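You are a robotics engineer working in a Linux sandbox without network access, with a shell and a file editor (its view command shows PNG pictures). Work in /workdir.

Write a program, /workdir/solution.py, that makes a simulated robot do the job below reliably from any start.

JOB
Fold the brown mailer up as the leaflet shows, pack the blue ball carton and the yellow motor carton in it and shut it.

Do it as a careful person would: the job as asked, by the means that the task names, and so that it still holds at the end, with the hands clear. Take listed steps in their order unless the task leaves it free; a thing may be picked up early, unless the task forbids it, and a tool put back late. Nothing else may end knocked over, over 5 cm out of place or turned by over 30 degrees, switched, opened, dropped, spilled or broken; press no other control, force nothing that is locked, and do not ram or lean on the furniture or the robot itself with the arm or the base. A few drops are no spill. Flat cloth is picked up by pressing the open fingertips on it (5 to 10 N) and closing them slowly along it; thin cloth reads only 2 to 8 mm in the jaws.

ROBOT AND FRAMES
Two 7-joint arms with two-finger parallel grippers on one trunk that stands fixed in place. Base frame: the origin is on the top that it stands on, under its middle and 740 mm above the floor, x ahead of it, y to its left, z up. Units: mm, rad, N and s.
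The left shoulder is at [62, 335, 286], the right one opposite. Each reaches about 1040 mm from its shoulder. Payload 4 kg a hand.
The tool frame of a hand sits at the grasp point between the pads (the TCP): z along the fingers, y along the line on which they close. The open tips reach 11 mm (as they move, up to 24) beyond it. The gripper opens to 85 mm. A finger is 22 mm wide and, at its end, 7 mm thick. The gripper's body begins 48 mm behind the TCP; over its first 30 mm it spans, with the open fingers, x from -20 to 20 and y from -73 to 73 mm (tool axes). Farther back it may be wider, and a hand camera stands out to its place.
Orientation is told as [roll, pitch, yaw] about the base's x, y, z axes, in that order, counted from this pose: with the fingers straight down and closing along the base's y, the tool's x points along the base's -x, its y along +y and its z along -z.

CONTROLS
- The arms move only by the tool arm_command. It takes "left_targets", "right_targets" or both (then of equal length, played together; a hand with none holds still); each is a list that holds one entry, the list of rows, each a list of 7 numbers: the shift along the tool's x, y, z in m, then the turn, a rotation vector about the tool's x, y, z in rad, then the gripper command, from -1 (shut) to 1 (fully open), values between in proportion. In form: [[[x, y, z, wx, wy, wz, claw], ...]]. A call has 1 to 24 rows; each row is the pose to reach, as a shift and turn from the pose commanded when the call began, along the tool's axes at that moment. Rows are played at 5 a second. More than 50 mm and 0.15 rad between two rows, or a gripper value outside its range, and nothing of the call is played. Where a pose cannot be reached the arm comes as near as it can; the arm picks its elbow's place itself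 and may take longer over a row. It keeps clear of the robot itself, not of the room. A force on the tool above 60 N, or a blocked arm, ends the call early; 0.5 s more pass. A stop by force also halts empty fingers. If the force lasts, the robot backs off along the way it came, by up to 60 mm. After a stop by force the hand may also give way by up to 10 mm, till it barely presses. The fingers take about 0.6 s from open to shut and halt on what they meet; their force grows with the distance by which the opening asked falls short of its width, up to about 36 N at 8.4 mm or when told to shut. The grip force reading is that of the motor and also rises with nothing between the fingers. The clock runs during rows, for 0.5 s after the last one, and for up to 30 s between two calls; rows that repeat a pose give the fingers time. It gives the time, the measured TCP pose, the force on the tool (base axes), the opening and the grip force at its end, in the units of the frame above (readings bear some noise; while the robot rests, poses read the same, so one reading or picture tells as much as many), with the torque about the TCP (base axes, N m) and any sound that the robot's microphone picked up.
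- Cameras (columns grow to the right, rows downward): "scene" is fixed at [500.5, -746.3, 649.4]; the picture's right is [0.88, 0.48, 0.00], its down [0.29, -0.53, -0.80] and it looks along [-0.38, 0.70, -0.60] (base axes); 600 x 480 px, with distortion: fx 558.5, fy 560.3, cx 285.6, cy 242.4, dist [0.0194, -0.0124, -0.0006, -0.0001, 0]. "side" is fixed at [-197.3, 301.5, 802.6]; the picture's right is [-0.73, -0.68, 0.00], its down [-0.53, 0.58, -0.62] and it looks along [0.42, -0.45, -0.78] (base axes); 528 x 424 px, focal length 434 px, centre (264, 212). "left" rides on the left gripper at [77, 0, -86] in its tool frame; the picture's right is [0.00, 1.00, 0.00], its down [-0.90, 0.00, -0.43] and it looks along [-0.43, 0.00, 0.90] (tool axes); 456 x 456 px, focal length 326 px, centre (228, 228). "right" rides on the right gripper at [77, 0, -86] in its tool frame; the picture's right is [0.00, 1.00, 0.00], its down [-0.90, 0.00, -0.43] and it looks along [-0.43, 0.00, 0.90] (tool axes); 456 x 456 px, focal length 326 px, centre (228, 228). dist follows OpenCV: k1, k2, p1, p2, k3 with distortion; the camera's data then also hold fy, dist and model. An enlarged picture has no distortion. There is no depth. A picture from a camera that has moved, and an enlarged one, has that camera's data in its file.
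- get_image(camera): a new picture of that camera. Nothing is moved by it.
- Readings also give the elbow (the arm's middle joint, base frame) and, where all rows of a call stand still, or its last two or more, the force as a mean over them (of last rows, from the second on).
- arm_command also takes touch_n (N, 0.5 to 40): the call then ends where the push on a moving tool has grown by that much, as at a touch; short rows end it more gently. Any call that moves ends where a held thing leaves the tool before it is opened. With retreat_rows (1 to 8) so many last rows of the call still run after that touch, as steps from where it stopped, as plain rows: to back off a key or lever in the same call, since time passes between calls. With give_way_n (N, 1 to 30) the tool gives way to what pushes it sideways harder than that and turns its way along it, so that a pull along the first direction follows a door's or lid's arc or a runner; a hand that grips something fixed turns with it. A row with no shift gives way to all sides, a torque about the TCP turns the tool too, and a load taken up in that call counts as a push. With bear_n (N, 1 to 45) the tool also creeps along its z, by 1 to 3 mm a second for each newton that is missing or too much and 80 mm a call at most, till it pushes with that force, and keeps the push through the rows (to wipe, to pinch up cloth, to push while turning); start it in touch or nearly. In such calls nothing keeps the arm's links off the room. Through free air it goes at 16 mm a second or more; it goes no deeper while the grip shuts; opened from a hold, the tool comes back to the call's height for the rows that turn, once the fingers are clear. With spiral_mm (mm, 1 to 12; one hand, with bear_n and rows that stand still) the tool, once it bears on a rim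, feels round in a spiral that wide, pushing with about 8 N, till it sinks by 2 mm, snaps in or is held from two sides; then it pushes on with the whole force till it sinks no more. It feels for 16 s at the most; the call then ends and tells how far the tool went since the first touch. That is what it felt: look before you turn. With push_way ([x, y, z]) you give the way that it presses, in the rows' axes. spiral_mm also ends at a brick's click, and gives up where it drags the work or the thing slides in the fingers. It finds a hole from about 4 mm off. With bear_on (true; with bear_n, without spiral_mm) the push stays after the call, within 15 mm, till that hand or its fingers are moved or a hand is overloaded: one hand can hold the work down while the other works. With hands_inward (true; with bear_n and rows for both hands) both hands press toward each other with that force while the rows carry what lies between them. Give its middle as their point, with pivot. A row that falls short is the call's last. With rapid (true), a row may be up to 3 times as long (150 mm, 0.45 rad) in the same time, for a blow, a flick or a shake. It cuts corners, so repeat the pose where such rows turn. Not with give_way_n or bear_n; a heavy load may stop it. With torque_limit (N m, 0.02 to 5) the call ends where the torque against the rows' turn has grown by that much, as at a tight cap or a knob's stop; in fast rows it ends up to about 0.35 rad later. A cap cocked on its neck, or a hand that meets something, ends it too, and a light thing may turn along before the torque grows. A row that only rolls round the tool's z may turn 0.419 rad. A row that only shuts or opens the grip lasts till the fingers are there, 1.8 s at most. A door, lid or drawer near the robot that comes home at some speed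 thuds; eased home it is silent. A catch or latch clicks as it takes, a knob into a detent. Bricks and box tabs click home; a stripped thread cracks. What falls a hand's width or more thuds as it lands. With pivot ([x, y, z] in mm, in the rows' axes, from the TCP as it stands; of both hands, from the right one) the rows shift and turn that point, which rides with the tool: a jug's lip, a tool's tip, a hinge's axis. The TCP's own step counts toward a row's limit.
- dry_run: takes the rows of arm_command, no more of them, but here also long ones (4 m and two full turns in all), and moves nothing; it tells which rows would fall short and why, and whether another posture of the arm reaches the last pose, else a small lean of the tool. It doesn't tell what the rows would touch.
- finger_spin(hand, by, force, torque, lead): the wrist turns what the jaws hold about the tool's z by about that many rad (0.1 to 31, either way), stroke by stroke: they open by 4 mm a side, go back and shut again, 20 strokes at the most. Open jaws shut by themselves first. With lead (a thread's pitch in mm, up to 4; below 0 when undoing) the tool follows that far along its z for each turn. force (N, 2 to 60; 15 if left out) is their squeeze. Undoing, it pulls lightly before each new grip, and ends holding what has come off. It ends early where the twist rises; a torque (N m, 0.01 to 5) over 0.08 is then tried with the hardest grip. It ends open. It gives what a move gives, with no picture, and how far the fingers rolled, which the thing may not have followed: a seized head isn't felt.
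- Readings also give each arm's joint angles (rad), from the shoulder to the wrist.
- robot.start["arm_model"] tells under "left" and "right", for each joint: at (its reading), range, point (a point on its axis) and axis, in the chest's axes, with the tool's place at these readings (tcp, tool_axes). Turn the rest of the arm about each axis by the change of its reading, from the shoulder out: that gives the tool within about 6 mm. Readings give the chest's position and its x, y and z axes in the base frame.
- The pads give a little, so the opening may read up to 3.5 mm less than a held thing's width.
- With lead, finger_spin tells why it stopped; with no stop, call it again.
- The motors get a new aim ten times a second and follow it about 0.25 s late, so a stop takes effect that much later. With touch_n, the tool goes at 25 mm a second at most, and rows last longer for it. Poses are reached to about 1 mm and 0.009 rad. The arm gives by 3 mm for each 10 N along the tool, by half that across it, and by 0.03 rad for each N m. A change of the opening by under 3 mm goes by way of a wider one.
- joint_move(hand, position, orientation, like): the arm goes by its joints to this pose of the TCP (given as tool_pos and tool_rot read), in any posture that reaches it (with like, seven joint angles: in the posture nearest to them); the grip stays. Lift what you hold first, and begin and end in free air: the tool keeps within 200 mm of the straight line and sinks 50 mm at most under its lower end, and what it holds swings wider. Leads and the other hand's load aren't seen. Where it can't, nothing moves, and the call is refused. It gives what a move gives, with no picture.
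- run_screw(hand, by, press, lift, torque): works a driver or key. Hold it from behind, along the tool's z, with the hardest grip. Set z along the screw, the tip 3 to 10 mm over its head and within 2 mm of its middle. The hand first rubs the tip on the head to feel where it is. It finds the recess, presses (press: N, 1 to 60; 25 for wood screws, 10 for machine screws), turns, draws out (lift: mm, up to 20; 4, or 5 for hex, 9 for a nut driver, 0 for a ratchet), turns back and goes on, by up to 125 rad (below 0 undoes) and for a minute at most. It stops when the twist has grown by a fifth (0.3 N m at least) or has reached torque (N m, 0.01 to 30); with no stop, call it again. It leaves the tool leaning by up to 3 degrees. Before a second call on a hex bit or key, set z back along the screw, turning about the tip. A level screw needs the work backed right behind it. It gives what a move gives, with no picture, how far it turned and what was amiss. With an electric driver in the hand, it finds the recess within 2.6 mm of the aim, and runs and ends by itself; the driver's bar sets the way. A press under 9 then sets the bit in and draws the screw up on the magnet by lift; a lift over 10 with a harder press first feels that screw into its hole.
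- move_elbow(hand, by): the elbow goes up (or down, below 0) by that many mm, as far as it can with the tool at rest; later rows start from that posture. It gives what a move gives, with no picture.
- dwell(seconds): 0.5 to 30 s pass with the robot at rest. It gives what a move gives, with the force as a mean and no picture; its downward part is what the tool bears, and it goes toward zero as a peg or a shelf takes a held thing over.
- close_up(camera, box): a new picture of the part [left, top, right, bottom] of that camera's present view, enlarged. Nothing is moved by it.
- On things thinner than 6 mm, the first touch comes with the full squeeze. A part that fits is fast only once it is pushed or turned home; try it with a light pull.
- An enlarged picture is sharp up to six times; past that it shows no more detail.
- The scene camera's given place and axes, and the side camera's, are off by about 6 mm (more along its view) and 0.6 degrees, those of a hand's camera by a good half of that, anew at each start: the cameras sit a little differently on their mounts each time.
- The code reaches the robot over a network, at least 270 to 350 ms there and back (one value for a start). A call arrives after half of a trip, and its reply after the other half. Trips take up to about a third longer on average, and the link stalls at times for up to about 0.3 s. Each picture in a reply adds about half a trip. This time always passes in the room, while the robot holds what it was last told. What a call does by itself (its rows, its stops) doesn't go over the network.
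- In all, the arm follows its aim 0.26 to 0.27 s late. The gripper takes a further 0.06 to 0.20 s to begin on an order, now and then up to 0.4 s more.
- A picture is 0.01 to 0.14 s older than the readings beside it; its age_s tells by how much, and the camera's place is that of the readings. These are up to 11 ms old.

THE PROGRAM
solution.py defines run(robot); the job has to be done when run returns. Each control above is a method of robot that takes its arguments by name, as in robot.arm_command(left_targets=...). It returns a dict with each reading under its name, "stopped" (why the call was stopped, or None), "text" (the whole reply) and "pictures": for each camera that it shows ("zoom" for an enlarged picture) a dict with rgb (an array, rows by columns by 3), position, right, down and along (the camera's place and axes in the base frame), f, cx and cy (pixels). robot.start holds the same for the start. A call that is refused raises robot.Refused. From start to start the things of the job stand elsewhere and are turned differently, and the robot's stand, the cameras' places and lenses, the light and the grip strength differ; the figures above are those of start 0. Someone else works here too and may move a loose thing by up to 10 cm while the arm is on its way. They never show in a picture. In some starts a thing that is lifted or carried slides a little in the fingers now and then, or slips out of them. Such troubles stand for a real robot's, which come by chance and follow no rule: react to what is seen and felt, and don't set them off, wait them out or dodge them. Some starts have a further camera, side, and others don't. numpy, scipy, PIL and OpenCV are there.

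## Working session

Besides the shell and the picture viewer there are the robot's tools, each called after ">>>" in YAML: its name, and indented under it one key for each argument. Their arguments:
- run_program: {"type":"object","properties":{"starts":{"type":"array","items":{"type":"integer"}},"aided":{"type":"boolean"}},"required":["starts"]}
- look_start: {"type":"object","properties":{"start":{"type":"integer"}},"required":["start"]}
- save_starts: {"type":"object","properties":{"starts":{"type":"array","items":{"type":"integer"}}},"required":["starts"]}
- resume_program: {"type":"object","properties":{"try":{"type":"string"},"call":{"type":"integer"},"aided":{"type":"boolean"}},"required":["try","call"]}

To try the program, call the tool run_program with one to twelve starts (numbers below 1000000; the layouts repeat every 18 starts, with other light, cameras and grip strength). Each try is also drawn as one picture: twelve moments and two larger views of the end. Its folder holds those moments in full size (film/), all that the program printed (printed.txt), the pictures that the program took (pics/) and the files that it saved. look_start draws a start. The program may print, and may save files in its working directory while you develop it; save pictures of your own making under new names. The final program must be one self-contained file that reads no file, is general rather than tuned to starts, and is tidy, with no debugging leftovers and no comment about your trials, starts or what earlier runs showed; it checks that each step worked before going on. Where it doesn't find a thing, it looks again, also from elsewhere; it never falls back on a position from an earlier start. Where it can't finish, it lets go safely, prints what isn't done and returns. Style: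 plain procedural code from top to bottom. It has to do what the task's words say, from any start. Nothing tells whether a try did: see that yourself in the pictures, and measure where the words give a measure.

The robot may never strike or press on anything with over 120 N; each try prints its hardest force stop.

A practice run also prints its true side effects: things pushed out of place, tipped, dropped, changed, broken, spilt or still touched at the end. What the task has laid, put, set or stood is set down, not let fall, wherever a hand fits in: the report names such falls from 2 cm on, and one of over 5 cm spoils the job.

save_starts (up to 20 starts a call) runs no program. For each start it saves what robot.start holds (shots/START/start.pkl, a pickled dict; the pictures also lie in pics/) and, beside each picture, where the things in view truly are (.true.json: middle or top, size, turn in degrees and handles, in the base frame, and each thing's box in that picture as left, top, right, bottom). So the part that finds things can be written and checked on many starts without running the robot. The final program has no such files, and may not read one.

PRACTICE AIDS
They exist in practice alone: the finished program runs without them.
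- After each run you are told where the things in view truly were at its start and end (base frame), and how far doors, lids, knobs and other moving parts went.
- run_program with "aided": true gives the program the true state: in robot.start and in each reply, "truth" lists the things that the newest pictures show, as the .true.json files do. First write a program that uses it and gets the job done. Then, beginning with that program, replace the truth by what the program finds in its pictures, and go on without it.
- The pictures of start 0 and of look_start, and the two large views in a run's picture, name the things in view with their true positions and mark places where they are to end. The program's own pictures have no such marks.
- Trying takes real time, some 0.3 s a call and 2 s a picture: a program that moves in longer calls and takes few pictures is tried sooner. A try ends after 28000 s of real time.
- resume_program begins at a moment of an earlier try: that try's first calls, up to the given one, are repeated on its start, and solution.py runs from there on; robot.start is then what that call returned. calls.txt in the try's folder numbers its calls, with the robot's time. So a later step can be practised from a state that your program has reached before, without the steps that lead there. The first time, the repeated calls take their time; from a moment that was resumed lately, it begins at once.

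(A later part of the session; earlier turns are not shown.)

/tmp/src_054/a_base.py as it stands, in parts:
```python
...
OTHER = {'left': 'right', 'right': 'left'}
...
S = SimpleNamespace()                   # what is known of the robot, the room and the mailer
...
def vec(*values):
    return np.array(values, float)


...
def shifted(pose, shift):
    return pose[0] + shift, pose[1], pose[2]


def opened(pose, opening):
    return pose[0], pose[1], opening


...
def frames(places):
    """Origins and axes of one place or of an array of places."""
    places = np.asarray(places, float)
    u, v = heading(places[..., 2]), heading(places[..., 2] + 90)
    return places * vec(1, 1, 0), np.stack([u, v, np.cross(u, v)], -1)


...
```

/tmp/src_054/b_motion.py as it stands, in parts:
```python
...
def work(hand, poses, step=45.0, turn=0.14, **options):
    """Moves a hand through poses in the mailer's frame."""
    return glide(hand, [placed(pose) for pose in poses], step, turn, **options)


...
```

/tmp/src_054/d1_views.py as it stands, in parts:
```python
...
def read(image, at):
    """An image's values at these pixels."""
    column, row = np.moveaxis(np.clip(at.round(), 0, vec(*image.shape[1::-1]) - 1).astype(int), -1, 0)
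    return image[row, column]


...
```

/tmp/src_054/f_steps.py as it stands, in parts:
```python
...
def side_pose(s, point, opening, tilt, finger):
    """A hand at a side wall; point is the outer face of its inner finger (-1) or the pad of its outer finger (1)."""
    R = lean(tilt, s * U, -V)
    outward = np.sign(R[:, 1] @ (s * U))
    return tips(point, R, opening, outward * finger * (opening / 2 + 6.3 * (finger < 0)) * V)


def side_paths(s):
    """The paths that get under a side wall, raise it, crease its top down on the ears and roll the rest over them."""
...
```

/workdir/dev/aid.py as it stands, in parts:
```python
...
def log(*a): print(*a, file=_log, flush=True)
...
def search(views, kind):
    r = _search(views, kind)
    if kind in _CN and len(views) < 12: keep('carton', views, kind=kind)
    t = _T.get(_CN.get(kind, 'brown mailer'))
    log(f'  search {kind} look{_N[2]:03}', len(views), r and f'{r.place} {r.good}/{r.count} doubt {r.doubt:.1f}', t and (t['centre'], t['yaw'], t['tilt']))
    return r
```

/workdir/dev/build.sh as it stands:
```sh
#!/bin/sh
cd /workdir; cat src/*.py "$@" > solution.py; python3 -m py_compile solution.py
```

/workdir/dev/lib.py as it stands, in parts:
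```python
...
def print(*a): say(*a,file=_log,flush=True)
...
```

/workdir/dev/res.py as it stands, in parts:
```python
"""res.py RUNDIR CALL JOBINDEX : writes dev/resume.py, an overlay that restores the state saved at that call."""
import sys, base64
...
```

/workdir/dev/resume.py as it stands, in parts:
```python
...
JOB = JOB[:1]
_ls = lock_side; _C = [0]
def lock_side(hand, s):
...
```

```bash
cd /workdir; python3 - <<'E'
import glob,re,collections
out=[]
for f in sorted(glob.glob('runs/0[345]*/log.txt')):
    L=[l for l in open(f) if l.startswith('#')]
    for i,l in enumerate(L):
        # squeeze = two calls before the opening to 40
        m=re.search(r'(roll_side|lock_side) ([lr]) tip\[ *(-?\d+) +(-?\d+) +(\d+)\] F\[([^\]]*)\] w([\d.]+)',l)
        if m and 38<float(m[7])<42 and int(m[5])<20 and i>3:
            r=[re.search(r'tip\[ *(-?\d+) +(-?\d+) +(\d+)\] F\[([^\]]*)\] w([\d.]+)',L[i-k]) for k in (3,2,1)]
            if all(r): out.append((f[5:-8],m[2],[(abs(int(x[1])),int(x[3]),float(x[4].split()[2]),float(x[5])) for x in r]))
print(len(out)); print(collections.Counter(round(o[2][1][3]) for o in out))
for o in out:
    if o[2][1][3]>10.5: print(o)
import numpy as np
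print(np.quantile(np.array([np.ravel(o[2]) for o in out]),[.05,.5,.95],axis=0).round(1))
E
grep -n "lock_side" runs/056_start1033/log.txt | sed -n 21,30p | sed -e 's/roll_side>//; s/ -fe=90 -be=89 -o=90 -t=88 -i=91//; s/ q\[[^]]*\]//' | cut -c1-200
```

```text
138
Counter({9: 101, 10: 20, 21: 4, 3: 3, 19: 3, 18: 2, 22: 1, 47: 1, 49: 1, 17: 1, 20: 1})
('036_start1', 'l', [(82, 17, 10.4, 24.1), (87, 17, 10.0, 18.9), (89, 11, 12.2, 9.6)])
('039_start25', 'l', [(83, 15, 10.4, 23.5), (87, 15, 9.7, 18.7), (89, 11, 13.3, 9.2)])
('040_start28', 'l', [(82, 16, 8.1, 24.4), (86, 17, 8.8, 21.7), (89, 12, 17.2, 9.1)])
('041_start37', 'r', [(89, 57, 17.5, 24.5), (85, 39, 19.2, 46.7), (86, 20, 10.4, 49.4)])
('041_start37', 'r', [(85, 39, 19.2, 46.7), (86, 20, 10.4, 49.4), (91, 19, 13.1, 39.4)])
('041_start44', 'r', [(83, 13, 4.7, 25.5), (89, 14, 8.9, 16.8), (90, 6, 6.0, 9.0)])
('041_start49', 'r', [(83, 14, 5.9, 25.4), (87, 14, 9.3, 20.8), (88, 12, 21.8, 15.0)])
('041_start49', 'r', [(83, 14, 11.0, 24.5), (87, 14, 9.0, 21.1), (89, 9, 15.1, 9.6)])
('044_start77', 'r', [(83, 14, 6.5, 24.1), (88, 15, 7.0, 17.6), (90, 11, 12.1, 9.2)])
('044_start87', 'l', [(85, 16, 9.9, 24.2), (88, 16, 11.3, 20.7), (92, 8, 10.1, 9.8)])
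('047_start1020', 'r', [(84, 15, 13.0, 23.8), (89, 15, 12.6, 18.0), (90, 14, 26.1, 9.6)])
('053_start1015', 'l', [(82, 15, 9.6, 25.3), (88, 15, 8.8, 19.1), (89, 9, 11.2, 9.8)])
('053_start1019', 'l', [(82, 15, 7.0, 25.2), (86, 16, 9.4, 20.5), (88, 13, 17.4, 9.8)])
('056_start1033', 'l', [(83, 15, 6.5, 24.9), (86, 16, 11.1, 21.3), (87, 16, 25.0, 17.1)])
[[82.  11.  -0.5 19.7 87.  11.  -0.2  8.9 88.   7.8  6.3  9. ]
 [84.  14.   4.9 22.7 90.  14.   5.8  9.2 90.  11.  15.   9.3]
 [87.  16.  10.4 25.2 91.  16.  10.4 20.5 91.  15.  25.   9.9]]
60:#347 699/713 arm_c lock_side>lock_side l tip[77 -8 62] F[0.1 0.8 2.4] w59.3 front=90 back=86 +fe=90 +be=84 +o=90 +t=58 +i=46 @312,-63,80  
61:#348 704/717 arm_c lock_side>lock_side l tip[90 -9 53] F[7.8 1.8 8.9] w26.0 front=90 back=86 +fe=90 +be=84 +o=90 +t=95 +i=64 @312,-65,81  
62:#349 708/720 arm_c lock_side>lock_side l tip[83 -8 34] F[13.2  1.   7.2] w50.2 front=90 back=86 +fe=97 +be=84 +o=91 +t=83 +i=69 @311,-68,81  
63:#350 713/723 arm_c lock_side>lock_side l tip[86 -8 19] F[3.9 0.9 3.7] w58.4 front=90 back=86 +fe=90 +be=84 +o=90 +t=84 +i=74 @311,-65,81  
64:#351 732/739 arm_c lock_side>lock_side l tip[89 -9 19] F[0.1 0.3 3.7] w57.4 front=90 back=86 +fe=89 +be=84 +o=89 +t=86 +i=74 @312,-64,81  
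65:#352 742/747 arm_c lock_side>lock_side l tip[88 -9 17] F[-0.8  2.8 13.7] w60.6 front=90 back=86 +fe=89 +be=84 +o=89 +t=88 +i=70 @312,-64,81  
66:#353 750/753 arm_c lock_side>lock_side l tip[89 -9 19] F[-0.3 -0.7  2.7] w56.8 front=90 back=86 +fe=90 +be=84 +o=90 +t=88 +i=73 @312,-64,80  
67:#354 752/754 arm_c lock_side>lock_side l tip[88 -9 41] F[0.5 1.  5.8] w46.9 front=90 back=86 +fe=89 +be=84 +o=87 +t=76 +i=71 @313,-63,80 stopped in row 3 (left hand): the held thing left the tool; 
68:#355 756/757 arm_c lock_side>lock_side l tip[89 -9 79] F[-0.2 -0.   0.1] w0.0 front=90 back=86 +fe=86 +be=84 +o=51 +t=57 +i=51 @313,-63,80  
69:#356 757/758 arm_c lock_side>lock_side l tip[89 -8 68] F[-0.2  1.1 -0.6] w0.0 front=90 back=86 +fe=86 +be=84 +o=51 +t=61 +i=54 @313,-63,80  
```

```bash
cd /workdir; python3 - <<'E'
s=open('dev/resume.py').read(); i=s.index('_ls = lock_side'); open('dev/resume.py','w').write(s[:i])
E
cp dev/resume.py /tmp/resume_1033.py
cat > dev/x3.py <<'E'

def lock_side(hand, s):
    rolling, grip, clicks = side_paths(s)[2], side_pose(s, vec(94.5 * s, -8, 12), 9, 0, 1), S.clicks
    S.folds.update({('outer', s): 50, ('top', s): 40, ('inner', s): 60})
    work(hand, rolling[:2], step=6)
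    work(hand, rolling[2:4], step=2.5, turn=0.05)
    work(hand, rolling[4:6], step=4, turn=0.06)
    work(hand, rolling[6:], step=3)
    def note(): log('   grasp', S.readings[hand + '_grasp_force'], 'torque', frames(S.place)[1].T @ S.readings[hand + '_ft_torque'] * 10, 'holder', frames(S.place)[1].T @ S.readings[OTHER[hand] + '_contact_force'])
    note()
    work(hand, [shifted(S.aim[hand], 6 * Z)] * 2, step=3); note()
    high = shifted(grip, 6 * Z)
    for o in (16, 12, 8, 0):
        work(hand, [opened(high, o)] * 2, step=3); note()
    work(hand, [opened(grip, 7)] * 3 + [opened(shifted(grip, -7 * Z), 7)], step=2); note()
    raise SystemExit
E
sh dev/build.sh dev/aid.py dev/resume.py dev/x3.py
cat > /tmp/ls.sh <<'E'
grep -A1 -e lock_side -e '!!' $(ls -d /workdir/runs/*/ | tail -1)log.txt | grep -v '^--' | sed -e 's/roll_side>//; s/ -fe=90 -be=89 -o=90 -t=88 -i=91//; s/ q\[[^]]*\]//; s/front=.. back=.. //; s/arm_c lock_side//' | cut -c1-200
E
```

```text
(no output)
```

>>> resume_program:
  try: "054_start1033"
  call: 274
  aided: true

```text
start 1033: the program ran to its end; ended at 1102 s after 222 calls; force stops 3, the hardest at 74 N; side effects: none; picture: runs/057_start1033/film.png
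truly, at the start (base frame, mm): brown mailer middle [265.0, 201.0, 2.0], turned 96.0 degrees; blue ball carton middle [171.0, 616.0, 13.0], turned 146.0 degrees; brown mailer inside top [261.0, 200.0, 3.0], turned 96.0 degrees; yellow motor carton middle [133.0, 549.0, 14.0], turned 155.0 degrees; brown mailer left front ear middle [360.0, 97.0, 2.0], turned to -0.0 degrees (shut 90.0, open 0.0); brown mailer left inner wall middle [286.0, 11.0, 2.0], turned to -0.0 degrees (shut 90.0, open 0.0); brown mailer left wall top middle [282.0, 44.0, 2.0], turned to -0.0 degrees (shut 90.0, open 0.0); brown mailer left outer wall middle [279.0, 78.0, 2.0], turned to 0.0 degrees (shut 90.0, open 0.0); order tray middle [152.0, 583.0, 5.0], turned 150.0 degrees; brown mailer left back ear middle [195.0, 79.0, 2.0], turned to 0.0 degrees (shut 90.0, open 0.0); brown mailer front wall middle [349.0, 210.0, 2.0], turned to -0.0 degrees (shut 90.0, open 0.0); brown mailer back wall middle [181.0, 192.0, 2.0], turned to -0.0 degrees (shut 90.0, open 0.0); brown mailer left lid wing middle [110.0, 79.0, 2.0], turned to 0.0 degrees (shut 90.0, open 0.0); brown mailer right front ear middle [336.0, 323.0, 2.0], turned to -0.0 degrees (shut 90.0, open 0.0); brown mailer lid middle [99.0, 183.0, 2.0], turned to -0.0 degrees (shut 90.0, open 0.0)
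truly, at the end (base frame, mm): brown mailer middle [315.0, 255.0, 2.0], turned 71.0 degrees; blue ball carton middle [171.0, 616.0, 13.0], turned 146.0 degrees; brown mailer inside top [311.0, 257.0, 3.0], turned 71.0 degrees; yellow motor carton middle [133.0, 549.0, 14.0], turned 155.0 degrees; brown mailer right lid wing middle [289.0, 375.0, 115.0], turned to -1.3 degrees (shut 90.0, open 0.0); brown mailer tuck flap middle [249.0, 278.0, 194.0], turned to 0.4 degrees (shut 90.0, open 0.0); brown mailer lid middle [255.0, 276.0, 115.0], turned to -0.5 degrees (shut 90.0, open 0.0); brown mailer right wall top middle [344.0, 340.0, 63.0], turned to 83.2 degrees (shut 90.0, open 0.0); brown mailer right outer wall middle [345.0, 344.0, 32.0], turned to 89.5 degrees (shut 90.0, open 0.0); brown mailer right inner wall middle [343.0, 337.0, 33.0], turned to 96.1 degrees (shut 90.0, open 0.0); brown mailer back wall middle [261.0, 274.0, 32.0], turned to 85.8 degrees (shut 90.0, open 0.0); brown mailer left lid wing middle [221.0, 177.0, 115.0], turned to 0.8 degrees (shut 90.0, open 0.0); order tray middle [152.0, 583.0, 5.0], turned 150.0 degrees; brown mailer front wall middle [367.0, 237.0, 32.0], turned to 87.1 degrees (shut 90.0, open 0.0); brown mailer left wall top middle [285.0, 170.0, 63.0], turned to 86.8 degrees (shut 90.0, open 0.0); brown mailer left back ear middle [254.0, 181.0, 32.0], turned to 89.4 degrees (shut 90.0, open 0.0)
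truly, parts that move: brown mailer left front ear turns from 90 (shut) to 0 (open) degrees: -0 at the start, -0 to 89.5 on the way, 89.4 at the end; brown mailer left inner wall turns from 90 (shut) to 0 (open) degrees: -0 at the start, -0 to 93.2 on the way, 92.5 at the end; brown mailer left wall top turns from 90 (shut) to 0 (open) degrees: -0 at the start, -0 to 88.2 on the way, 86.8 at the end; brown mailer left outer wall turns from 90 (shut) to 0 (open) degrees: 0 at the start, 0 to 89.6 on the way, 89.5 at the end; brown mailer left back ear turns from 90 (shut) to 0 (open) degrees: 0 at the start, 0 to 89.4 on the way, 89.4 at the end; brown mailer front wall turns from 90 (shut) to 0 (open) degrees: -0 at the start, -0 to 90.1 on the way, 87.1 at the end; brown mailer back wall turns from 90 (shut) to 0 (open) degrees: -0 at the start, -0 to 86.3 on the way, 85.8 at the end; brown mailer left lid wing turns from 90 (shut) to 0 (open) degrees: 0 at the start, 0 to 1.2 on the way, 0.8 at the end
Trying again, since the left hand did not get through.
Trying again, since the left hand did not get through.
MISS; Trying again, since the left hand did not get through (stopped in row 12 (left hand): the arm was blocked; the commanded pose is now the measured one).
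Trying again, since the left hand did not get through (stopped in row 12 (left hand): the force on the tool passed its limit at 60 N (the readings are from after the stop); the commanded pose is now the measured one).
Stopped, since the left hand did not get through (stopped in row 22 (left hand): the arm was blocked; the commanded pose is now the measured one). Not done: locking the other side wall.
```

```bash
sh /tmp/ls.sh
```

```text
#298 41/623  l tip[76 -7 63] F[ 1.6 -0.3  0.8] w56.9 +fe=90 +be=89 +o=90 +t=55 +i=12 @310,-63,81  
#299 45/625  l tip[86 -7 53] F[1.1 1.6 8.3] w21.3 +fe=90 +be=89 +o=90 +t=100 +i=14 @310,-63,80  
#300 49/628  l tip[76 -8 32] F[ 1.4 -0.1  4.1] w38.1 +fe=90 +be=89 +o=90 +t=100 +i=36 @310,-63,80  
#301 54/631  l tip[84 -8 15] F[ 0.2 -0.4  5.8] w23.8 +fe=89 +be=89 +o=89 +t=93 +i=69 @310,-63,80  
   grasp 12.3 torque [-1.5  2.4 -0.3] holder [-1.9 -0.3  0.4]
#302 57/634  l tip[93 -6 16] F[-0.9 -1.   1.4] w20.8 +fe=89 +be=89 +o=89 +t=79 +i=90 @311,-56,80 stopped in row 8 (left hand): the held thing left the tool; the commanded pose is now the  
#303 65/639  l tip[136  -6  19] F[-46.9  -5.5  -0.5] w28.9 +fe=90 +be=89 +o=90 +t=72 +i=108 -fe=89 -be=89 -o=89 -t=88 -i=91 @319,-23,79 tilt1  
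!! back_off Blocked('the left hand did not get through')
#304 70/645 arm_c back_off>back_off>set_grip l tip[142  -4  20] F[-38.2  -2.3  -0.8] w51.6 +fe=90 +be=89 +o=90 +t=73 +i=107 -fe=89 -be=89 -o=89 -t=88 -i=91 @320,-27,79 tilt1  
#345 157/735  l tip[76 -8 60] F[ 0.   0.6 -0.1] w55.3 +fe=90 +be=90 +o=90 +t=79 +i=100 -fe=90 -be=89 -o=90 -t=87 -i=92 @321,6,74  
#346 161/739  l tip[87 -8 50] F[-0.1  0.6  0.2] w19.7 +fe=90 +be=90 +o=90 +t=79 +i=100 -fe=90 -be=89 -o=90 -t=87 -i=92 @321,6,74  
#347 165/742  l tip[77 -8 30] F[-0.2  0.5  1.3] w38.0 +fe=90 +be=90 +o=90 +t=79 +i=100 -fe=90 -be=89 -o=90 -t=87 -i=92 @321,6,74  
#348 169/745  l tip[86 -8 11] F[ 0.6  0.1 -0.3] w20.0 +fe=90 +be=90 +o=90 +t=79 +i=100 -fe=90 -be=89 -o=90 -t=87 -i=92 @321,6,74  
   grasp 0.0 torque [ 0.2 -0.2  0.1] holder [-0.8  0.6 -0.6]
#349 177/751  l tip[131   7  17] F[-45.7 -12.8   0. ] w28.3 +fe=90 +be=90 +o=90 +t=80 +i=100 -fe=89 -be=89 -o=90 -t=87 -i=92 @325,41,76 tilt1  ['heard: click, click']
!! back_off Blocked('the left hand did not get through')
#350 184/757 arm_c back_off>back_off>set_grip l tip[136   9  19] F[-38.  -10.5  -0.6] w51.6 +fe=90 +be=90 +o=90 +t=80 +i=100 -fe=89 -be=89 -o=90 -t=87 -i=92 @325,36,76 tilt1  
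#390 283/849  l tip[74 -8 62] F[-0.2 -0.3  0.9] w55.7 +fe=90 +be=90 +o=90 +t=79 +i=100 -fe=90 -be=89 -o=90 -t=87 -i=92 @333,79,85  
#391 286/853  l tip[87 -8 50] F[-0.1  0.3  1. ] w20.1 +fe=90 +be=90 +o=90 +t=80 +i=100 -fe=90 -be=89 -o=90 -t=87 -i=92 @333,79,85  
#392 290/855  l tip[76 -9 31] F[ 1.9 -0.3  0.8] w37.6 +fe=90 +be=90 +o=90 +t=80 +i=99 -fe=90 -be=89 -o=90 -t=87 -i=92 @333,78,85  
#393 294/858  l tip[85 -9 12] F[ 1.1  0.3 -0.9] w20.1 +fe=90 +be=90 +o=90 +t=80 +i=99 -fe=90 -be=89 -o=90 -t=87 -i=92 @333,79,85  
   grasp 0.3 torque [ 0.5 -0.4  0. ] holder [-0.3 -0.3  2.7]
#394 302/865  l tip[127  19  17] F[-39.8 -14.9   0.6] w27.5 +fe=90 +be=89 +o=90 +t=81 +i=99 -fe=89 -be=89 -o=90 -t=87 -i=92 @323,110,88 tilt1  
#395 311/872  l tip[113  33  18] F[-2.3 -0.5 -0.2] w23.0 +fe=90 +be=89 +o=90 +t=81 +i=98 -fe=89 -be=89 -o=89 -t=87 -i=92 @317,106,91 tilt2 stopped in row 12 (left hand): the arm was blocked; the comma
!! back_off Blocked('the left hand did not get through (stopped in row 12 (left hand): the arm was blocked; the commanded pose is now the measured one)')
#396 313/873 arm_c back_off>back_off>set_grip l tip[113  33  20] F[ 0.  -0.4  1.1] w38.9 +fe=90 +be=90 +o=90 +t=81 +i=98 +w=-2 -fe=89 -be=89 -o=89 -t=87 -i=92 @321,108,88 tilt2  
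#436 392/957  l tip[75 -8 61] F[-0.5  0.8  0.1] w55.0 +fe=90 +be=89 +o=90 +t=81 +i=98 -fe=90 -be=89 -o=90 -t=87 -i=92 @323,135,72  
#437 395/960  l tip[86 -8 50] F[ 0.3 -0.1 -0.3] w20.2 +fe=90 +be=89 +o=90 +t=81 +i=98 -fe=90 -be=89 -o=90 -t=87 -i=92 @324,135,72  
#438 400/963  l tip[76 -8 30] F[-0.1  0.2 -0.4] w37.8 +fe=90 +be=89 +o=90 +t=81 +i=98 -fe=90 -be=89 -o=90 -t=87 -i=92 @324,135,72  
#439 403/965  l tip[84 -8 12] F[-0.2 -0.2  0.3] w20.4 +fe=90 +be=89 +o=90 +t=81 +i=98 -fe=90 -be=89 -o=90 -t=87 -i=92 @323,135,72  
   grasp 0.1 torque [ 0.3  0.1 -0.2] holder [-0.6 -1.   3.2]
#440 411/972  l tip[127  30  15] F[-36.6 -15.8   1.7] w27.1 +fe=90 +be=89 +o=90 +t=82 +i=98 -fe=89 -be=89 -o=90 -t=87 -i=92 @315,169,77 tilt1  
#441 415/975  l tip[145  45  18] F[-2.2 -1.7  0.4] w43.6 +fe=90 +be=89 +o=90 +t=82 +i=98 -fe=89 -be=89 -o=90 -t=87 -i=92 @311,184,77 tilt2 stopped in row 12 (left hand): the force on the tool passed i
!! back_off Blocked('the left hand did not get through (stopped in row 12 (left hand): the force on the tool passed its limit at 60 N (the readings are from after the stop); the commanded pose is now 
#442 416/976 arm_c back_off>back_off>set_grip l tip[147  47  21] F[ 0.6 -0.6  1.5] w60.3 lid=-5 +fe=90 +be=89 +o=90 +t=82 +i=97 +w=-6 -fe=89 -be=89 -o=90 -t=87 -i=92 @315,182,76 tilt3  
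#483 503/1062  l tip[76 -7 61] F[-0.1  0.5 -1.2] w55.3 +fe=90 +be=89 +o=90 +t=82 +i=97 -fe=90 -be=89 -o=90 -t=87 -i=92 @315,211,73 tilt1  
#484 506/1065  l tip[87 -8 50] F[-0.4  0.3  0.6] w20.5 +fe=90 +be=89 +o=90 +t=82 +i=97 -fe=90 -be=89 -o=90 -t=87 -i=92 @315,212,73 tilt1  
#485 510/1068  l tip[77 -8 29] F[-0.2 -0.1  1.4] w37.5 +fe=90 +be=89 +o=90 +t=82 +i=97 -fe=90 -be=89 -o=90 -t=87 -i=92 @315,211,73 tilt1  
#486 513/1070  l tip[86 -8 12] F[-0.2 -0.2  0.6] w19.7 +fe=90 +be=89 +o=90 +t=82 +i=97 -fe=90 -be=89 -o=90 -t=87 -i=92 @315,212,73 tilt1  
   grasp 0.0 torque [ 0.1  0.3 -0.1] holder [-0.5  0.5  0.7]
#487 521/1076  l tip[121  40  16] F[-33.2 -18.    3.8] w26.7 +fe=90 +be=89 +o=90 +t=83 +i=97 -fe=89 -be=89 -o=90 -t=87 -i=92 @299,242,80 tilt1  
#488 527/1082  l tip[131  38  20] F[-8.7 -8.4  4.5] w21.5 lid=-2 +fe=90 +be=89 +o=90 +t=83 +i=97 -fe=89 -be=89 -o=90 -t=87 -i=92 @309,257,79 tilt5 stopped in row 22 (left hand): the arm was blocked; t
!! back_off Blocked('the left hand did not get through (stopped in row 22 (left hand): the arm was blocked; the commanded pose is now the measured one)')
#489 530/1084 arm_c back_off>back_off>set_grip l tip[130  38  22] F[ 0.6 -1.9  0.4] w37.7 lid=-5 +fe=90 +be=89 +o=90 +t=83 +i=96 +w=-4 -fe=89 -be=89 -o=90 -t=87 -i=92 @311,255,78 tilt6  
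```

```bash
cd /workdir && ls && ls src dev && wc -l src/*.py && cat dev/x3.py && cat dev/build.sh && cat /tmp/ls.sh
```

```text
__pycache__
dev
pics
runs
shots
solution.py
src
start0
dev:
aid.py
build.sh
drift.py
e1.py
e2.py
e3.py
e4.py
e5.py
e6.py
e7.py
e8.py
e9.py
ed.py
fake.py
geo.py
lg.sh
lgs.sh
lib.py
maps.pkl
mk.sh
mont.py
only_survey.py
q11.py
q4.py
res.py
resume.py
sab.py
sec.sh
side.py
steps.py
t1.py
t2.py
t3.py
t4.py
t5.py
truthlook.py
two.py
util.py
vl.py
x1.py
x2.py
x3.py

src:
a_base.py
b_motion.py
c_plan.py
d1_views.py
d2_fit.py
d3_look.py
e_hold.py
f_steps.py
g_pack.py
h_run.py
  211 src/a_base.py
  126 src/b_motion.py
  365 src/c_plan.py
  175 src/d1_views.py
  189 src/d2_fit.py
  207 src/d3_look.py
  187 src/e_hold.py
  390 src/f_steps.py
  145 src/g_pack.py
   71 src/h_run.py
 2066 total

def lock_side(hand, s):
    rolling, grip, clicks = side_paths(s)[2], side_pose(s, vec(94.5 * s, -8, 12), 9, 0, 1), S.clicks
    S.folds.update({('outer', s): 50, ('top', s): 40, ('inner', s): 60})
    work(hand, rolling[:2], step=6)
    work(hand, rolling[2:4], step=2.5, turn=0.05)
    work(hand, rolling[4:6], step=4, turn=0.06)
    work(hand, rolling[6:], step=3)
    def note(): log('   grasp', S.readings[hand + '_grasp_force'], 'torque', frames(S.place)[1].T @ S.readings[hand + '_ft_torque'] * 10, 'holder', frames(S.place)[1].T @ S.readings[OTHER[hand] + '_contact_force'])
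    note()
    work(hand, [shifted(S.aim[hand], 6 * Z)] * 2, step=3); note()
    high = shifted(grip, 6 * Z)
    for o in (16, 12, 8, 0):
        work(hand, [opened(high, o)] * 2, step=3); note()
    work(hand, [opened(grip, 7)] * 3 + [opened(shifted(grip, -7 * Z), 7)], step=2); note()
    raise SystemExit
#!/bin/sh
cd /workdir; cat src/*.py "$@" > solution.py; python3 -m py_compile solution.py
grep -A1 -e lock_side -e '!!' $(ls -d /workdir/runs/*/ | tail -1)log.txt | grep -v '^--' | sed -e 's/roll_side>//; s/ -fe=90 -be=89 -o=90 -t=88 -i=91//; s/ q\[[^]]*\]//; s/front=.. back=.. //; s/arm_c lock_side//' | cut -c1-200
```

```bash
cd /workdir && cat src/a_base.py src/b_motion.py
```

```text
"""Folds the brown mailer, packs the two cartons in it and shuts it.

Lengths are in mm, angles in degrees and forces in N unless a name says otherwise.
The mailer's own frame has u along its long walls, v towards the lid and z up.
A place is (x, y, yaw) of that frame on the bench; a pose is (position, axes, opening) of a hand.
"""
from contextlib import suppress
from itertools import groupby, product
from types import SimpleNamespace

import cv2
import numpy as np
from scipy.sparse import coo_matrix
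from scipy.sparse.csgraph import dijkstra
from scipy.spatial import cKDTree
from scipy.spatial.transform import Rotation

U, V, Z = np.eye(3)
HANDS = ('left', 'right')
SIDE = {'left': 1, 'right': -1}
OTHER = {'left': 'right', 'right': 'left'}
DOWN = np.diag([-1.0, 1.0, -1.0])       # the tool's axes at zero roll, pitch and yaw
UPPER_ARM, FOREARM, HAND_LENGTH = 421.0, 314.4, 309.5
CORNER = np.array([-11.0, 0.0, 0.0])    # the fingertips' narrow edge, on the side away from the camera
CLEAR = 300.0                           # a hand at this height passes over everything on the bench
CARD = 3.0
CARTONS = {'blue': (72.0, 44.0, 17.0), 'yellow': (62.0, 36.0, 20.0)}
TRAY_FLOOR = 4.0
BENCH = np.array([800.0, 1260.0])       # depth and length
EASEL = (420.0, 195.0, 270.0)           # the leaflet's stand, whose face leans back by 26 degrees

S = SimpleNamespace()                   # what is known of the robot, the room and the mailer


class Failed(Exception):
    """A step did not come out as it should."""


class Blocked(Failed):
    """An arm could not go where it should."""


# ---------------------------------------------------------------- geometry

def vec(*values):
    return np.array(values, float)


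def cos(deg):
    return np.cos(np.radians(deg))


def sin(deg):
    return np.sin(np.radians(deg))


def wrap(angle, half=180.0):
    return (angle + half) % (2 * half) - half


def dot(a, b):
    return np.einsum('...i,...i->...', a, b)


def length(v):
    return np.sqrt(dot(v, v))


def unit(v):
    v = np.asarray(v, float)
    return v / np.maximum(length(v), 1e-9)[..., None]


def rot(axis, deg):
    return cv2.Rodrigues(unit(axis) * np.radians(deg))[0]


def heading(deg):
    return np.stack([cos(deg), sin(deg), 0 * cos(deg)], -1)


def bearing(v):
    return np.degrees(np.arctan2(v[..., 1], v[..., 0]))


def grid(*ranges):
    return np.stack(np.meshgrid(*ranges, indexing='ij'), -1).reshape(-1, len(ranges)).astype(float)


def axes(z, x):
    """Axes with this z, and with x as near to the one given as can be."""
    z = unit(z)
    x = unit(x - z * dot(x, z))
    return np.column_stack([x, np.cross(z, x), z])


def lean(deg, way, camera):
    """Axes of a hand that points down, its wrist leaning towards way and its camera facing camera."""
    return axes(-(cos(deg) * Z + sin(deg) * unit(way)), camera)


def tip_length(opening):
    """How far the fingertips reach beyond the grasp point."""
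    return np.sqrt(57.5 ** 2 - (opening / 2 - 5.5) ** 2) - 33.2


def tips(point, R, opening=0.0, offset=(0, 0, 0)):
    """The pose that puts a spot of the fingertips, offset from their middle, at point."""
    return np.asarray(point, float) - R @ (vec(0, 0, tip_length(opening)) + offset), R, opening


def shifted(pose, shift):
    return pose[0] + shift, pose[1], pose[2]


def opened(pose, opening):
    return pose[0], pose[1], opening


def above(pose):
    return shifted(pose, Z * max(0.0, CLEAR - pose[0][2]))


def frames(places):
    """Origins and axes of one place or of an array of places."""
    places = np.asarray(places, float)
    u, v = heading(places[..., 2]), heading(places[..., 2] + 90)
    return places * vec(1, 1, 0), np.stack([u, v, np.cross(u, v)], -1)


def placed(pose, place=None):
    """A pose in the mailer's frame, told in the base frame."""
    origin, M = frames(S.place if place is None else place)
    return origin + M @ pose[0], M @ pose[1], pose[2]


def spots(points, places):
    """Where points of a thing lie when it stands at these places."""
    origin, M = frames(places)
    return origin[..., None, :] + points @ np.swapaxes(M, -1, -2)


def apart(a, b):
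    return length((a - b)[..., :2]) + 2 * np.abs(wrap((a - b)[..., 2]))


def unplaced(pose):
    origin, M = frames(S.place)
    return M.T @ (pose[0] - origin), M.T @ pose[1], pose[2]


# ---------------------------------------------------------------- the mailer

def rectangle(u0, u1, v0, v1):
    return [(u0, v0), (u1, v0), (u1, v1), (u0, v1)]


def make_panels():
    """Each panel's parent, a point on its crease, the crease's direction and its outline on the flat blank."""
    panels = {
        'base': (None, (0, 0), (1, 0), rectangle(-93, 93, -54, 54)),
        'front': ('base', (0, -54), (-1, 0), rectangle(-90.2, 90.2, -114.5, -54)),
        'back': ('base', (0, 54), (1, 0), rectangle(-90.2, 90.2, 54, 115)),
        'lid': ('back', (0, 115), (1, 0), rectangle(-82.5, 82.5, 115, 219.3)),
        'flap': ('lid', (0, 219.3), (1, 0), [(-77.7, 219.3), (77.7, 219.3), (77.7, 254), (71, 268), (57, 274.3),
                                             (-57, 274.3), (-71, 268), (-77.7, 254)])}
    ear = [(90.2, 57), (136.5, 57), (139.7, 60), (139.7, 97), (114.5, 111), (90.2, 112.5)]
    wing = [(82.5, 117.5), (97, 122), (110, 130), (123, 145), (134, 162), (134, 194.5), (82.5, 212)]
    for s in (1, -1):
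        for name, parent, crease, outline in (
                ('front ear', 'front', 90.2, [(u, -v) for u, v in ear]),
                ('back ear', 'back', 90.2, ear),
                ('outer', 'base', 93, rectangle(93, 154.3, -55.3, 55.3)),
                ('top', ('outer', s), 154.3, rectangle(154.3, 160.7, -51, 51)),
                ('inner', ('top', s), 160.7, [(160.7, -51), (219.5, -48), (219.5, 48), (160.7, 51)]),
                ('front tab', ('inner', s), 219.5, rectangle(219.5, 222.5, -37.5, -19)),
                ('back tab', ('inner', s), 219.5, rectangle(219.5, 222.5, 19, 37.5)),
                ('wing', 'lid', 82.5, wing)):
            panels[name, s] = (parent, (s * crease, 0), (0, -s), [(s * u, v) for u, v in outline])
    return panels


PANELS = make_panels()
FLAT = dict.fromkeys(PANELS, 0.0)


def panel_frames(folds):
    """The turn and shift that take each panel from the flat blank to where these folds put it."""
    result = {}
    for name, (parent, point, way, _) in PANELS.items():
        R, t = result.get(parent, (np.eye(3), np.zeros(3)))
        Q, crease = rot(vec(*way, 0), folds.get(name, 0.0)), vec(*point, CARD / 2)
        result[name] = R @ Q, t + R @ (crease - Q @ crease)
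    return result


def mailer_points(folds):
    """Points along the edges of all panels, in the mailer's frame."""
    points = []
    for name, (R, t) in panel_frames(folds).items():
        corners = np.array([(u, v, CARD / 2) for u, v in PANELS[name][3]]) @ R.T + t
        for a, b in zip(corners, np.roll(corners, 1, 0)):
            points.extend(np.linspace(a, b, int(length(b - a) / 40) + 1, endpoint=False))
    points = np.array(points)
    return points[np.unique(np.round(points / 14), axis=0, return_index=True)[1]]


def swung(crease, outward, deg, radius):
    """A point on the outer face of a panel that has been folded up by deg."""
    return crease + radius * (cos(deg) * outward + sin(deg) * Z) + CARD / 2 * (sin(deg) * outward - cos(deg) * Z)


# ---------------------------------------------------------------- moving the arms

def call(control, **arguments):
    """Uses one of the robot's controls, and keeps its readings and the count of the clicks that it heard."""
    reply = getattr(S.robot, control)(**arguments)
    S.readings.update(reply)
    S.clicks += sum(line.count('click') for line in reply['text'].split('\n') if line.startswith('heard'))
    return reply


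def width(hand):
    return S.readings[hand + '_grip_width']


def measured(hand):
    R = Rotation.from_euler('xyz', S.readings[hand + '_tool_rot']).as_matrix() @ DOWN
    return np.array(S.readings[hand + '_tool_pos'], float), R, S.aim[hand][2]


def between(a, b, step, turn):
    """Evenly spaced poses after a up to b, at most step (mm) and turn (rad) apart."""
    spin = Rotation.from_matrix(a[1].T @ b[1]).as_rotvec()
    count = int(max(length(b[0] - a[0]) / step, length(spin) / turn)) + 1
    return [(a[0] + (b[0] - a[0]) * t, a[1] @ Rotation.from_rotvec(spin * t).as_matrix(), a[2] + (b[2] - a[2]) * t)
            for t in np.arange(1, count + 1) / count]


def clear_rows(hand, rows):
    """As many of these rows as an arm can follow before its elbow drifts close to a wall."""
    p, R = (np.array([[row[i] for row in [S.aim[hand]] + rows]]) for i in (0, 1))
    balls = follow(hand, np.array([S.readings[hand + '_joint angles']]), p, R)[1][0]
    room = edge_distance(balls[:, 1:4], S.walls).min(-1)
    return rows[:np.argmax(np.r_[room[1:] < min(105, room[0] - 3), True])]


def glide(hand, poses, step=45.0, turn=0.14, **options):
    """Moves a hand through poses in the base frame. Returns whether a touch ended the move."""
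    rows = []
    for pose in poses:
        rows += between(rows[-1] if rows else S.aim[hand], pose, step, turn)
    while rows:
        if len(clear_rows(hand, rows[:24])) < len(rows[:4]):
            call('move_elbow', hand=hand, by=100)
        part, (p, R, _) = clear_rows(hand, rows[:24]), S.aim[hand]
        if not part:
            raise Blocked(f'the {hand} elbow is too close to a wall')
        targets = [[*map(float, R.T @ (q - p) / 1000), *map(float, Rotation.from_matrix(R.T @ Q).as_rotvec()),
                    float(np.clip(opening / 42.5 - 1, -1, 1))] for q, Q, opening in part]
        stopped = call('arm_command', **{hand + '_targets': [targets]}, **options)['stopped'] or ''
        S.aim[hand] = part[-1]
        now = measured(hand)
        astray = length(now[0] - part[-1][0]) > 22 or np.trace(now[1].T @ part[-1][1]) < 2.97
        if stopped or astray or 'bear_n' in options:
            S.aim[hand] = now
        if 'left the tool' in stopped:
            if hand == S.carrier:
                raise Failed('the carton has slipped out of the fingers')
            rest = rows[min(int(np.argmin([length(row[0] - now[0]) for row in part])) + 1, len(rows) - 1):]
            rows = between(now, rest[0], step, turn) + rest[1:]
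        elif stopped and 'touch_n' in options:
            return True
        elif stopped or (astray and 'bear_n' not in options):
            raise Blocked(f'the {hand} hand did not get through' + (f' ({stopped})' if stopped else ''))
        else:
            rows = rows[len(part):]
    return False


def work(hand, poses, step=45.0, turn=0.14, **options):
    """Moves a hand through poses in the mailer's frame."""
    return glide(hand, [placed(pose) for pose in poses], step, turn, **options)


def press(hand, force, rows, shift=0.0, **options):
    """A hand that touches something presses straight down on it for so many rows, and then moves by shift."""
    poses = [S.aim[hand]] * rows + [shifted(S.aim[hand], shift)]
    glide(hand, poses, step=7, bear_n=force, push_way=(S.aim[hand][1].T @ -Z).tolist(), **options)


def set_grip(hand, opening):
    glide(hand, [opened(S.aim[hand], opening)])


def wait(seconds):
    call('dwell', seconds=seconds)


def rise(hand):
    """Takes a hand straight up until it is above everything on the bench, or as far as that way is free."""
    if S.aim[hand][0][2] < CLEAR - 30:
        with suppress(Blocked):
            glide(hand, [above(S.aim[hand])])
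        S.aim[hand] = measured(hand)


def swing_to(hand, pose, swivel):
    """Goes to a pose in free air by the joints, with the elbow swung as planned."""
    goal = np.clip(posture(hand, pose[0], pose[1], swivel)[0], -3.05, 3.05)
    for tries in range(3):
        with suppress(S.robot.Refused):
            for p, R, like in detours(hand, goal)[tries] + [(pose[0], pose[1], goal)]:
                reply = call('joint_move', hand=hand, position=p.tolist(), like=like.tolist(),
                             orientation=Rotation.from_matrix(R @ DOWN).as_euler('xyz').tolist())
                S.aim[hand] = measured(hand)
                if reply['stopped']:
                    raise Blocked(f'the {hand} arm was stopped on its way ({reply["stopped"]})')
            return
    glide(hand, [opened(pose, S.aim[hand][2])])


def travel(hand, pose, swivel=0.0):
    """Goes up, over everything and straight down to a pose in the base frame."""
    rise(hand)
    swing_to(hand, above(pose), swivel)
    if pose[0][2] < CLEAR or abs(pose[2] - S.aim[hand][2]) > 1:
        glide(hand, [opened(S.aim[hand], pose[2]), pose, pose])


def lead(hand, poses, step):
    """Moves a hand that holds something through many poses, and undoes the elbow's drift to one side on the way."""
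    for first in range(0, len(poses), 3):
        glide(hand, poses[first:first + 3], step)
        p, R, _ = measured(hand)
        if length(S.readings[hand + '_elbow'] - posture(hand, p, R, 0.0)[1]) > 75:
            call('move_elbow', hand=hand, by=100)
```

```bash
cd /workdir && cat src/e_hold.py
```

```text
# ---------------------------------------------------------------- holding and placing the mailer

def front_grip(u, tilt, camera):
    """A pinch on the front wall; tilt leans the wrist towards +u, and camera is the side that the camera faces."""
    return tips(vec(u, -54, 27), lean(tilt, U, camera * U))


GRIPS = {(u * s, tilt * s, camera): front_grip(u * s, tilt * s, camera)
         for u, tilt in ((58, 10), (48, 24), (30, 0)) for s in (1, -1) for camera in (1, -1)}


def grips_opposite(s):
    return {key: [grip] for key, grip in GRIPS.items() if key[0] * s < -40}


def tilted(grip, roll, pitch=0.0):
    """The grip with the mailer's side at +u raised by roll and its lid raised by pitch."""
    T, foot = rot(V, -roll) @ rot(U, pitch), vec(-93 * np.sign(roll), -54, 0)
    return foot + T @ (grip[0] - foot) + Z, T @ grip[1], grip[2]


def approach(hand, pose, swivel, balls):
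    """Brings a hand down to a pose in the mailer's frame. A mailer that nobody holds is looked at first."""
    if S.holder is None:
        park(OTHER[hand], balls)
    rise(hand)
    swing_to(hand, above(placed(pose)), swivel)
    if S.holder is None:
        expected = S.place
        look(quick=True)
        if apart(expected, S.place) > 15:
            raise Failed('the mailer has been moved')
    work(hand, [above(pose), pose, pose])


def enter(plan, part):
    """Brings the hand for a part of the plan to the start of its path, and returns that hand and that path."""
    approach(plan.hand[part], plan.path[part][0], plan.swivel[part], plan.balls[part])
    return plan.hand[part], plan.path[part]


def check_pinch(hand):
    if not 0.8 < width(hand) < 7:
        raise Failed('the card is not between the fingers')


def take_hold(hand, key, swivel, balls):
    """Lowers the open fingers over the front wall, which may lean out, and shuts them on it."""
    if (hand, key) == (S.holder, S.grip):
        return
    let_go()
    grip, out = GRIPS[key], 0 if S.locked else 30
    astride = opened(shifted(grip, -out / 2 * V), 34 + out)
    approach(hand, shifted(astride, 50 * Z), swivel, balls)
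    if work(hand, [astride], step=6, touch_n=12):
        raise Failed('the fingers came down on the front wall')
    S.holder, S.grip, S.folds['front'] = hand, key, 90
    work(hand, [opened(grip, 32), opened(grip, 18), grip, grip, grip])
    check_pinch(hand)


def hold_front(plan):
    take_hold(plan.hand['hold'], plan.key['hold'], plan.swivel['hold'], plan.balls['hold'])


def let_go(opening=30.0):
    """The hand that holds the mailer, if any, lets go and rises."""
    if S.grip and not S.locked:
        S.folds['front'] = 78
    hand, S.holder, S.grip = S.holder, None, None
    if hand:
        if S.aim[hand][2] < opening and width(hand) > 0.8:
            set_grip(hand, opening)
        glide(hand, [shifted(S.aim[hand], 50 * Z)], step=20)
        rise(hand)


def pressing(u, v, R, opening=0.0):
    """The pose with the lowest corner of the fingertips a little above a spot of the flat card."""
    down = R.T @ -Z
    corner = vec(11 * np.clip(down[0] * 50, -1, 1), (opening / 2 + 3.3) * np.clip(down[1] * 50, -1, 1), -3)
    return tips(vec(u, v, 13), R, opening, corner + 3 * unit(down * vec(0, 1, 1)))


def touch_card(hand, pose):
    if not work(hand, [shifted(pose, -16 * Z)], step=2, touch_n=2):
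        raise Failed('the fingers did not meet the card')
    S.holder = hand


def bear_down(hand, pose, force):
    """A hand that stands at a pressing pose presses the card on the bench and keeps pressing."""
    touch_card(hand, pose)
    for _ in range(3):
        press(hand, force, 3, bear_on=True)
        if S.readings[hand + '_contact_force'][2] > 0.6 * force:
            return
    raise Failed('the holding hand does not press on the card')


def place_in(hand, grip):
    """The place of a thing that a hand holds with this grip."""
    p, R, _ = S.aim[hand]
    M = R @ grip[1].T
    return vec(*(p - M @ grip[0])[:2], bearing(M[:, 0]))


def slide(hand, key, places):
    """Slides the mailer through these places by its front wall."""
    balls = np.vstack(ease_at(hand, [above(GRIPS[key]), GRIPS[key]], places, swivels=(0,))[2])
    if (hand, key) == (S.holder, S.grip):
        park(OTHER[hand], balls)
    take_hold(hand, key, 0.0, balls)
    places = places + np.linspace(1, 0, len(places))[:, None] * wrap(S.place - places[0])
    poses = [placed(shifted(GRIPS[key], Z), place) for place in places[1:]] + [placed(GRIPS[key], places[-1])]
    try:
        lead(hand, poses, 25)
    finally:
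        S.place = place_in(hand, GRIPS[key])
    check_pinch(hand)
    look()
    if apart(S.place, places[-1]) > 30:
        raise Failed('the mailer did not follow the hand')


def plan_here(ways):
    return choose(ways, S.place[None], np.zeros(1))


def drag(goal):
    """Draws the flat blank some way towards goal with a fingertip, which slips on it for half of its stroke."""
    shift = unplaced((goal * vec(1, 1, 0), DOWN, 0))[0]
    shift *= min(1, 65 / length(shift))
    starts = {(turn, camera): pressing(*-0.4 * shift[:2], lean(30, heading(turn), camera * heading(turn)))
              for turn in range(0, 360, 30) for camera in (1, -1)}
    plan = plan_here([way_of(work={key: [pose, shifted(pose, 1.8 * shift)] for key, pose in starts.items()})])
    if plan.margin < -15:
        raise Failed('no hand reaches the flat blank')
    hand, path = enter(plan, 'work')
    touch_card(hand, path[0])
    press(hand, 8, 3, shift=frames(S.place)[1] @ (1.8 * shift))
    let_go()
    S.place = S.place + (goal - S.place) * min(1, 65 / apart(goal, S.place))
    look()


def arrange_flat(ways):
    """Picks a way to do a step on the flat blank, which has no handle, and drags it only if it has to."""
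    plan = plan_here(ways)
    for _ in range(6):
        if plan.margin >= 10:
            break
        places = S.place + grid(range(-180, 181, 12), range(-180, 181, 12), [0])
        places = places[(footing(places) > 10) | (apart(places, S.place) < 1)]
        other = choose(ways, places, apart(places, S.place) / 5 + 10)
        if other.score <= plan.score:
            break
        drag(other.place)
        plan = plan_here(ways)
    return plan


def arrange_folded(ways):
    """Picks a way to do a step, and first slides the mailer if there is a better place for it."""
    plan, legs = plan_here(ways), []
    grips = {(hand, key): [above(grip), grip] for hand in HANDS for key, grip in GRIPS.items()}
    for spacing in (30, 18):
        if plan.margin >= 20 and plan.score > -10:
            break
        chart = explore(S.place, spacing, footing, grips, (S.holder, S.grip))
        reached = np.isfinite(chart.cost[0]) & (footing(chart.places) > 8)
        other = choose(ways, chart.places[reached], chart.cost[0, reached]) if reached.any() else plan
        if other.score > plan.score:
            plan, legs = other, legs_to(chart, other.place, (other.hand.get('hold'), other.key.get('hold')))
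    for (hand, key), places in legs:
        slide(hand, key, places)
    return plan


def arrange(ways):
    """Picks a way to do a step and brings the mailer to its place for that."""
    plan = arrange_folded(ways) if folded('front') else arrange_flat(ways)
    if plan.margin < -15:
        raise Failed('the arms cannot reach the mailer as this step needs')
    return plan
```

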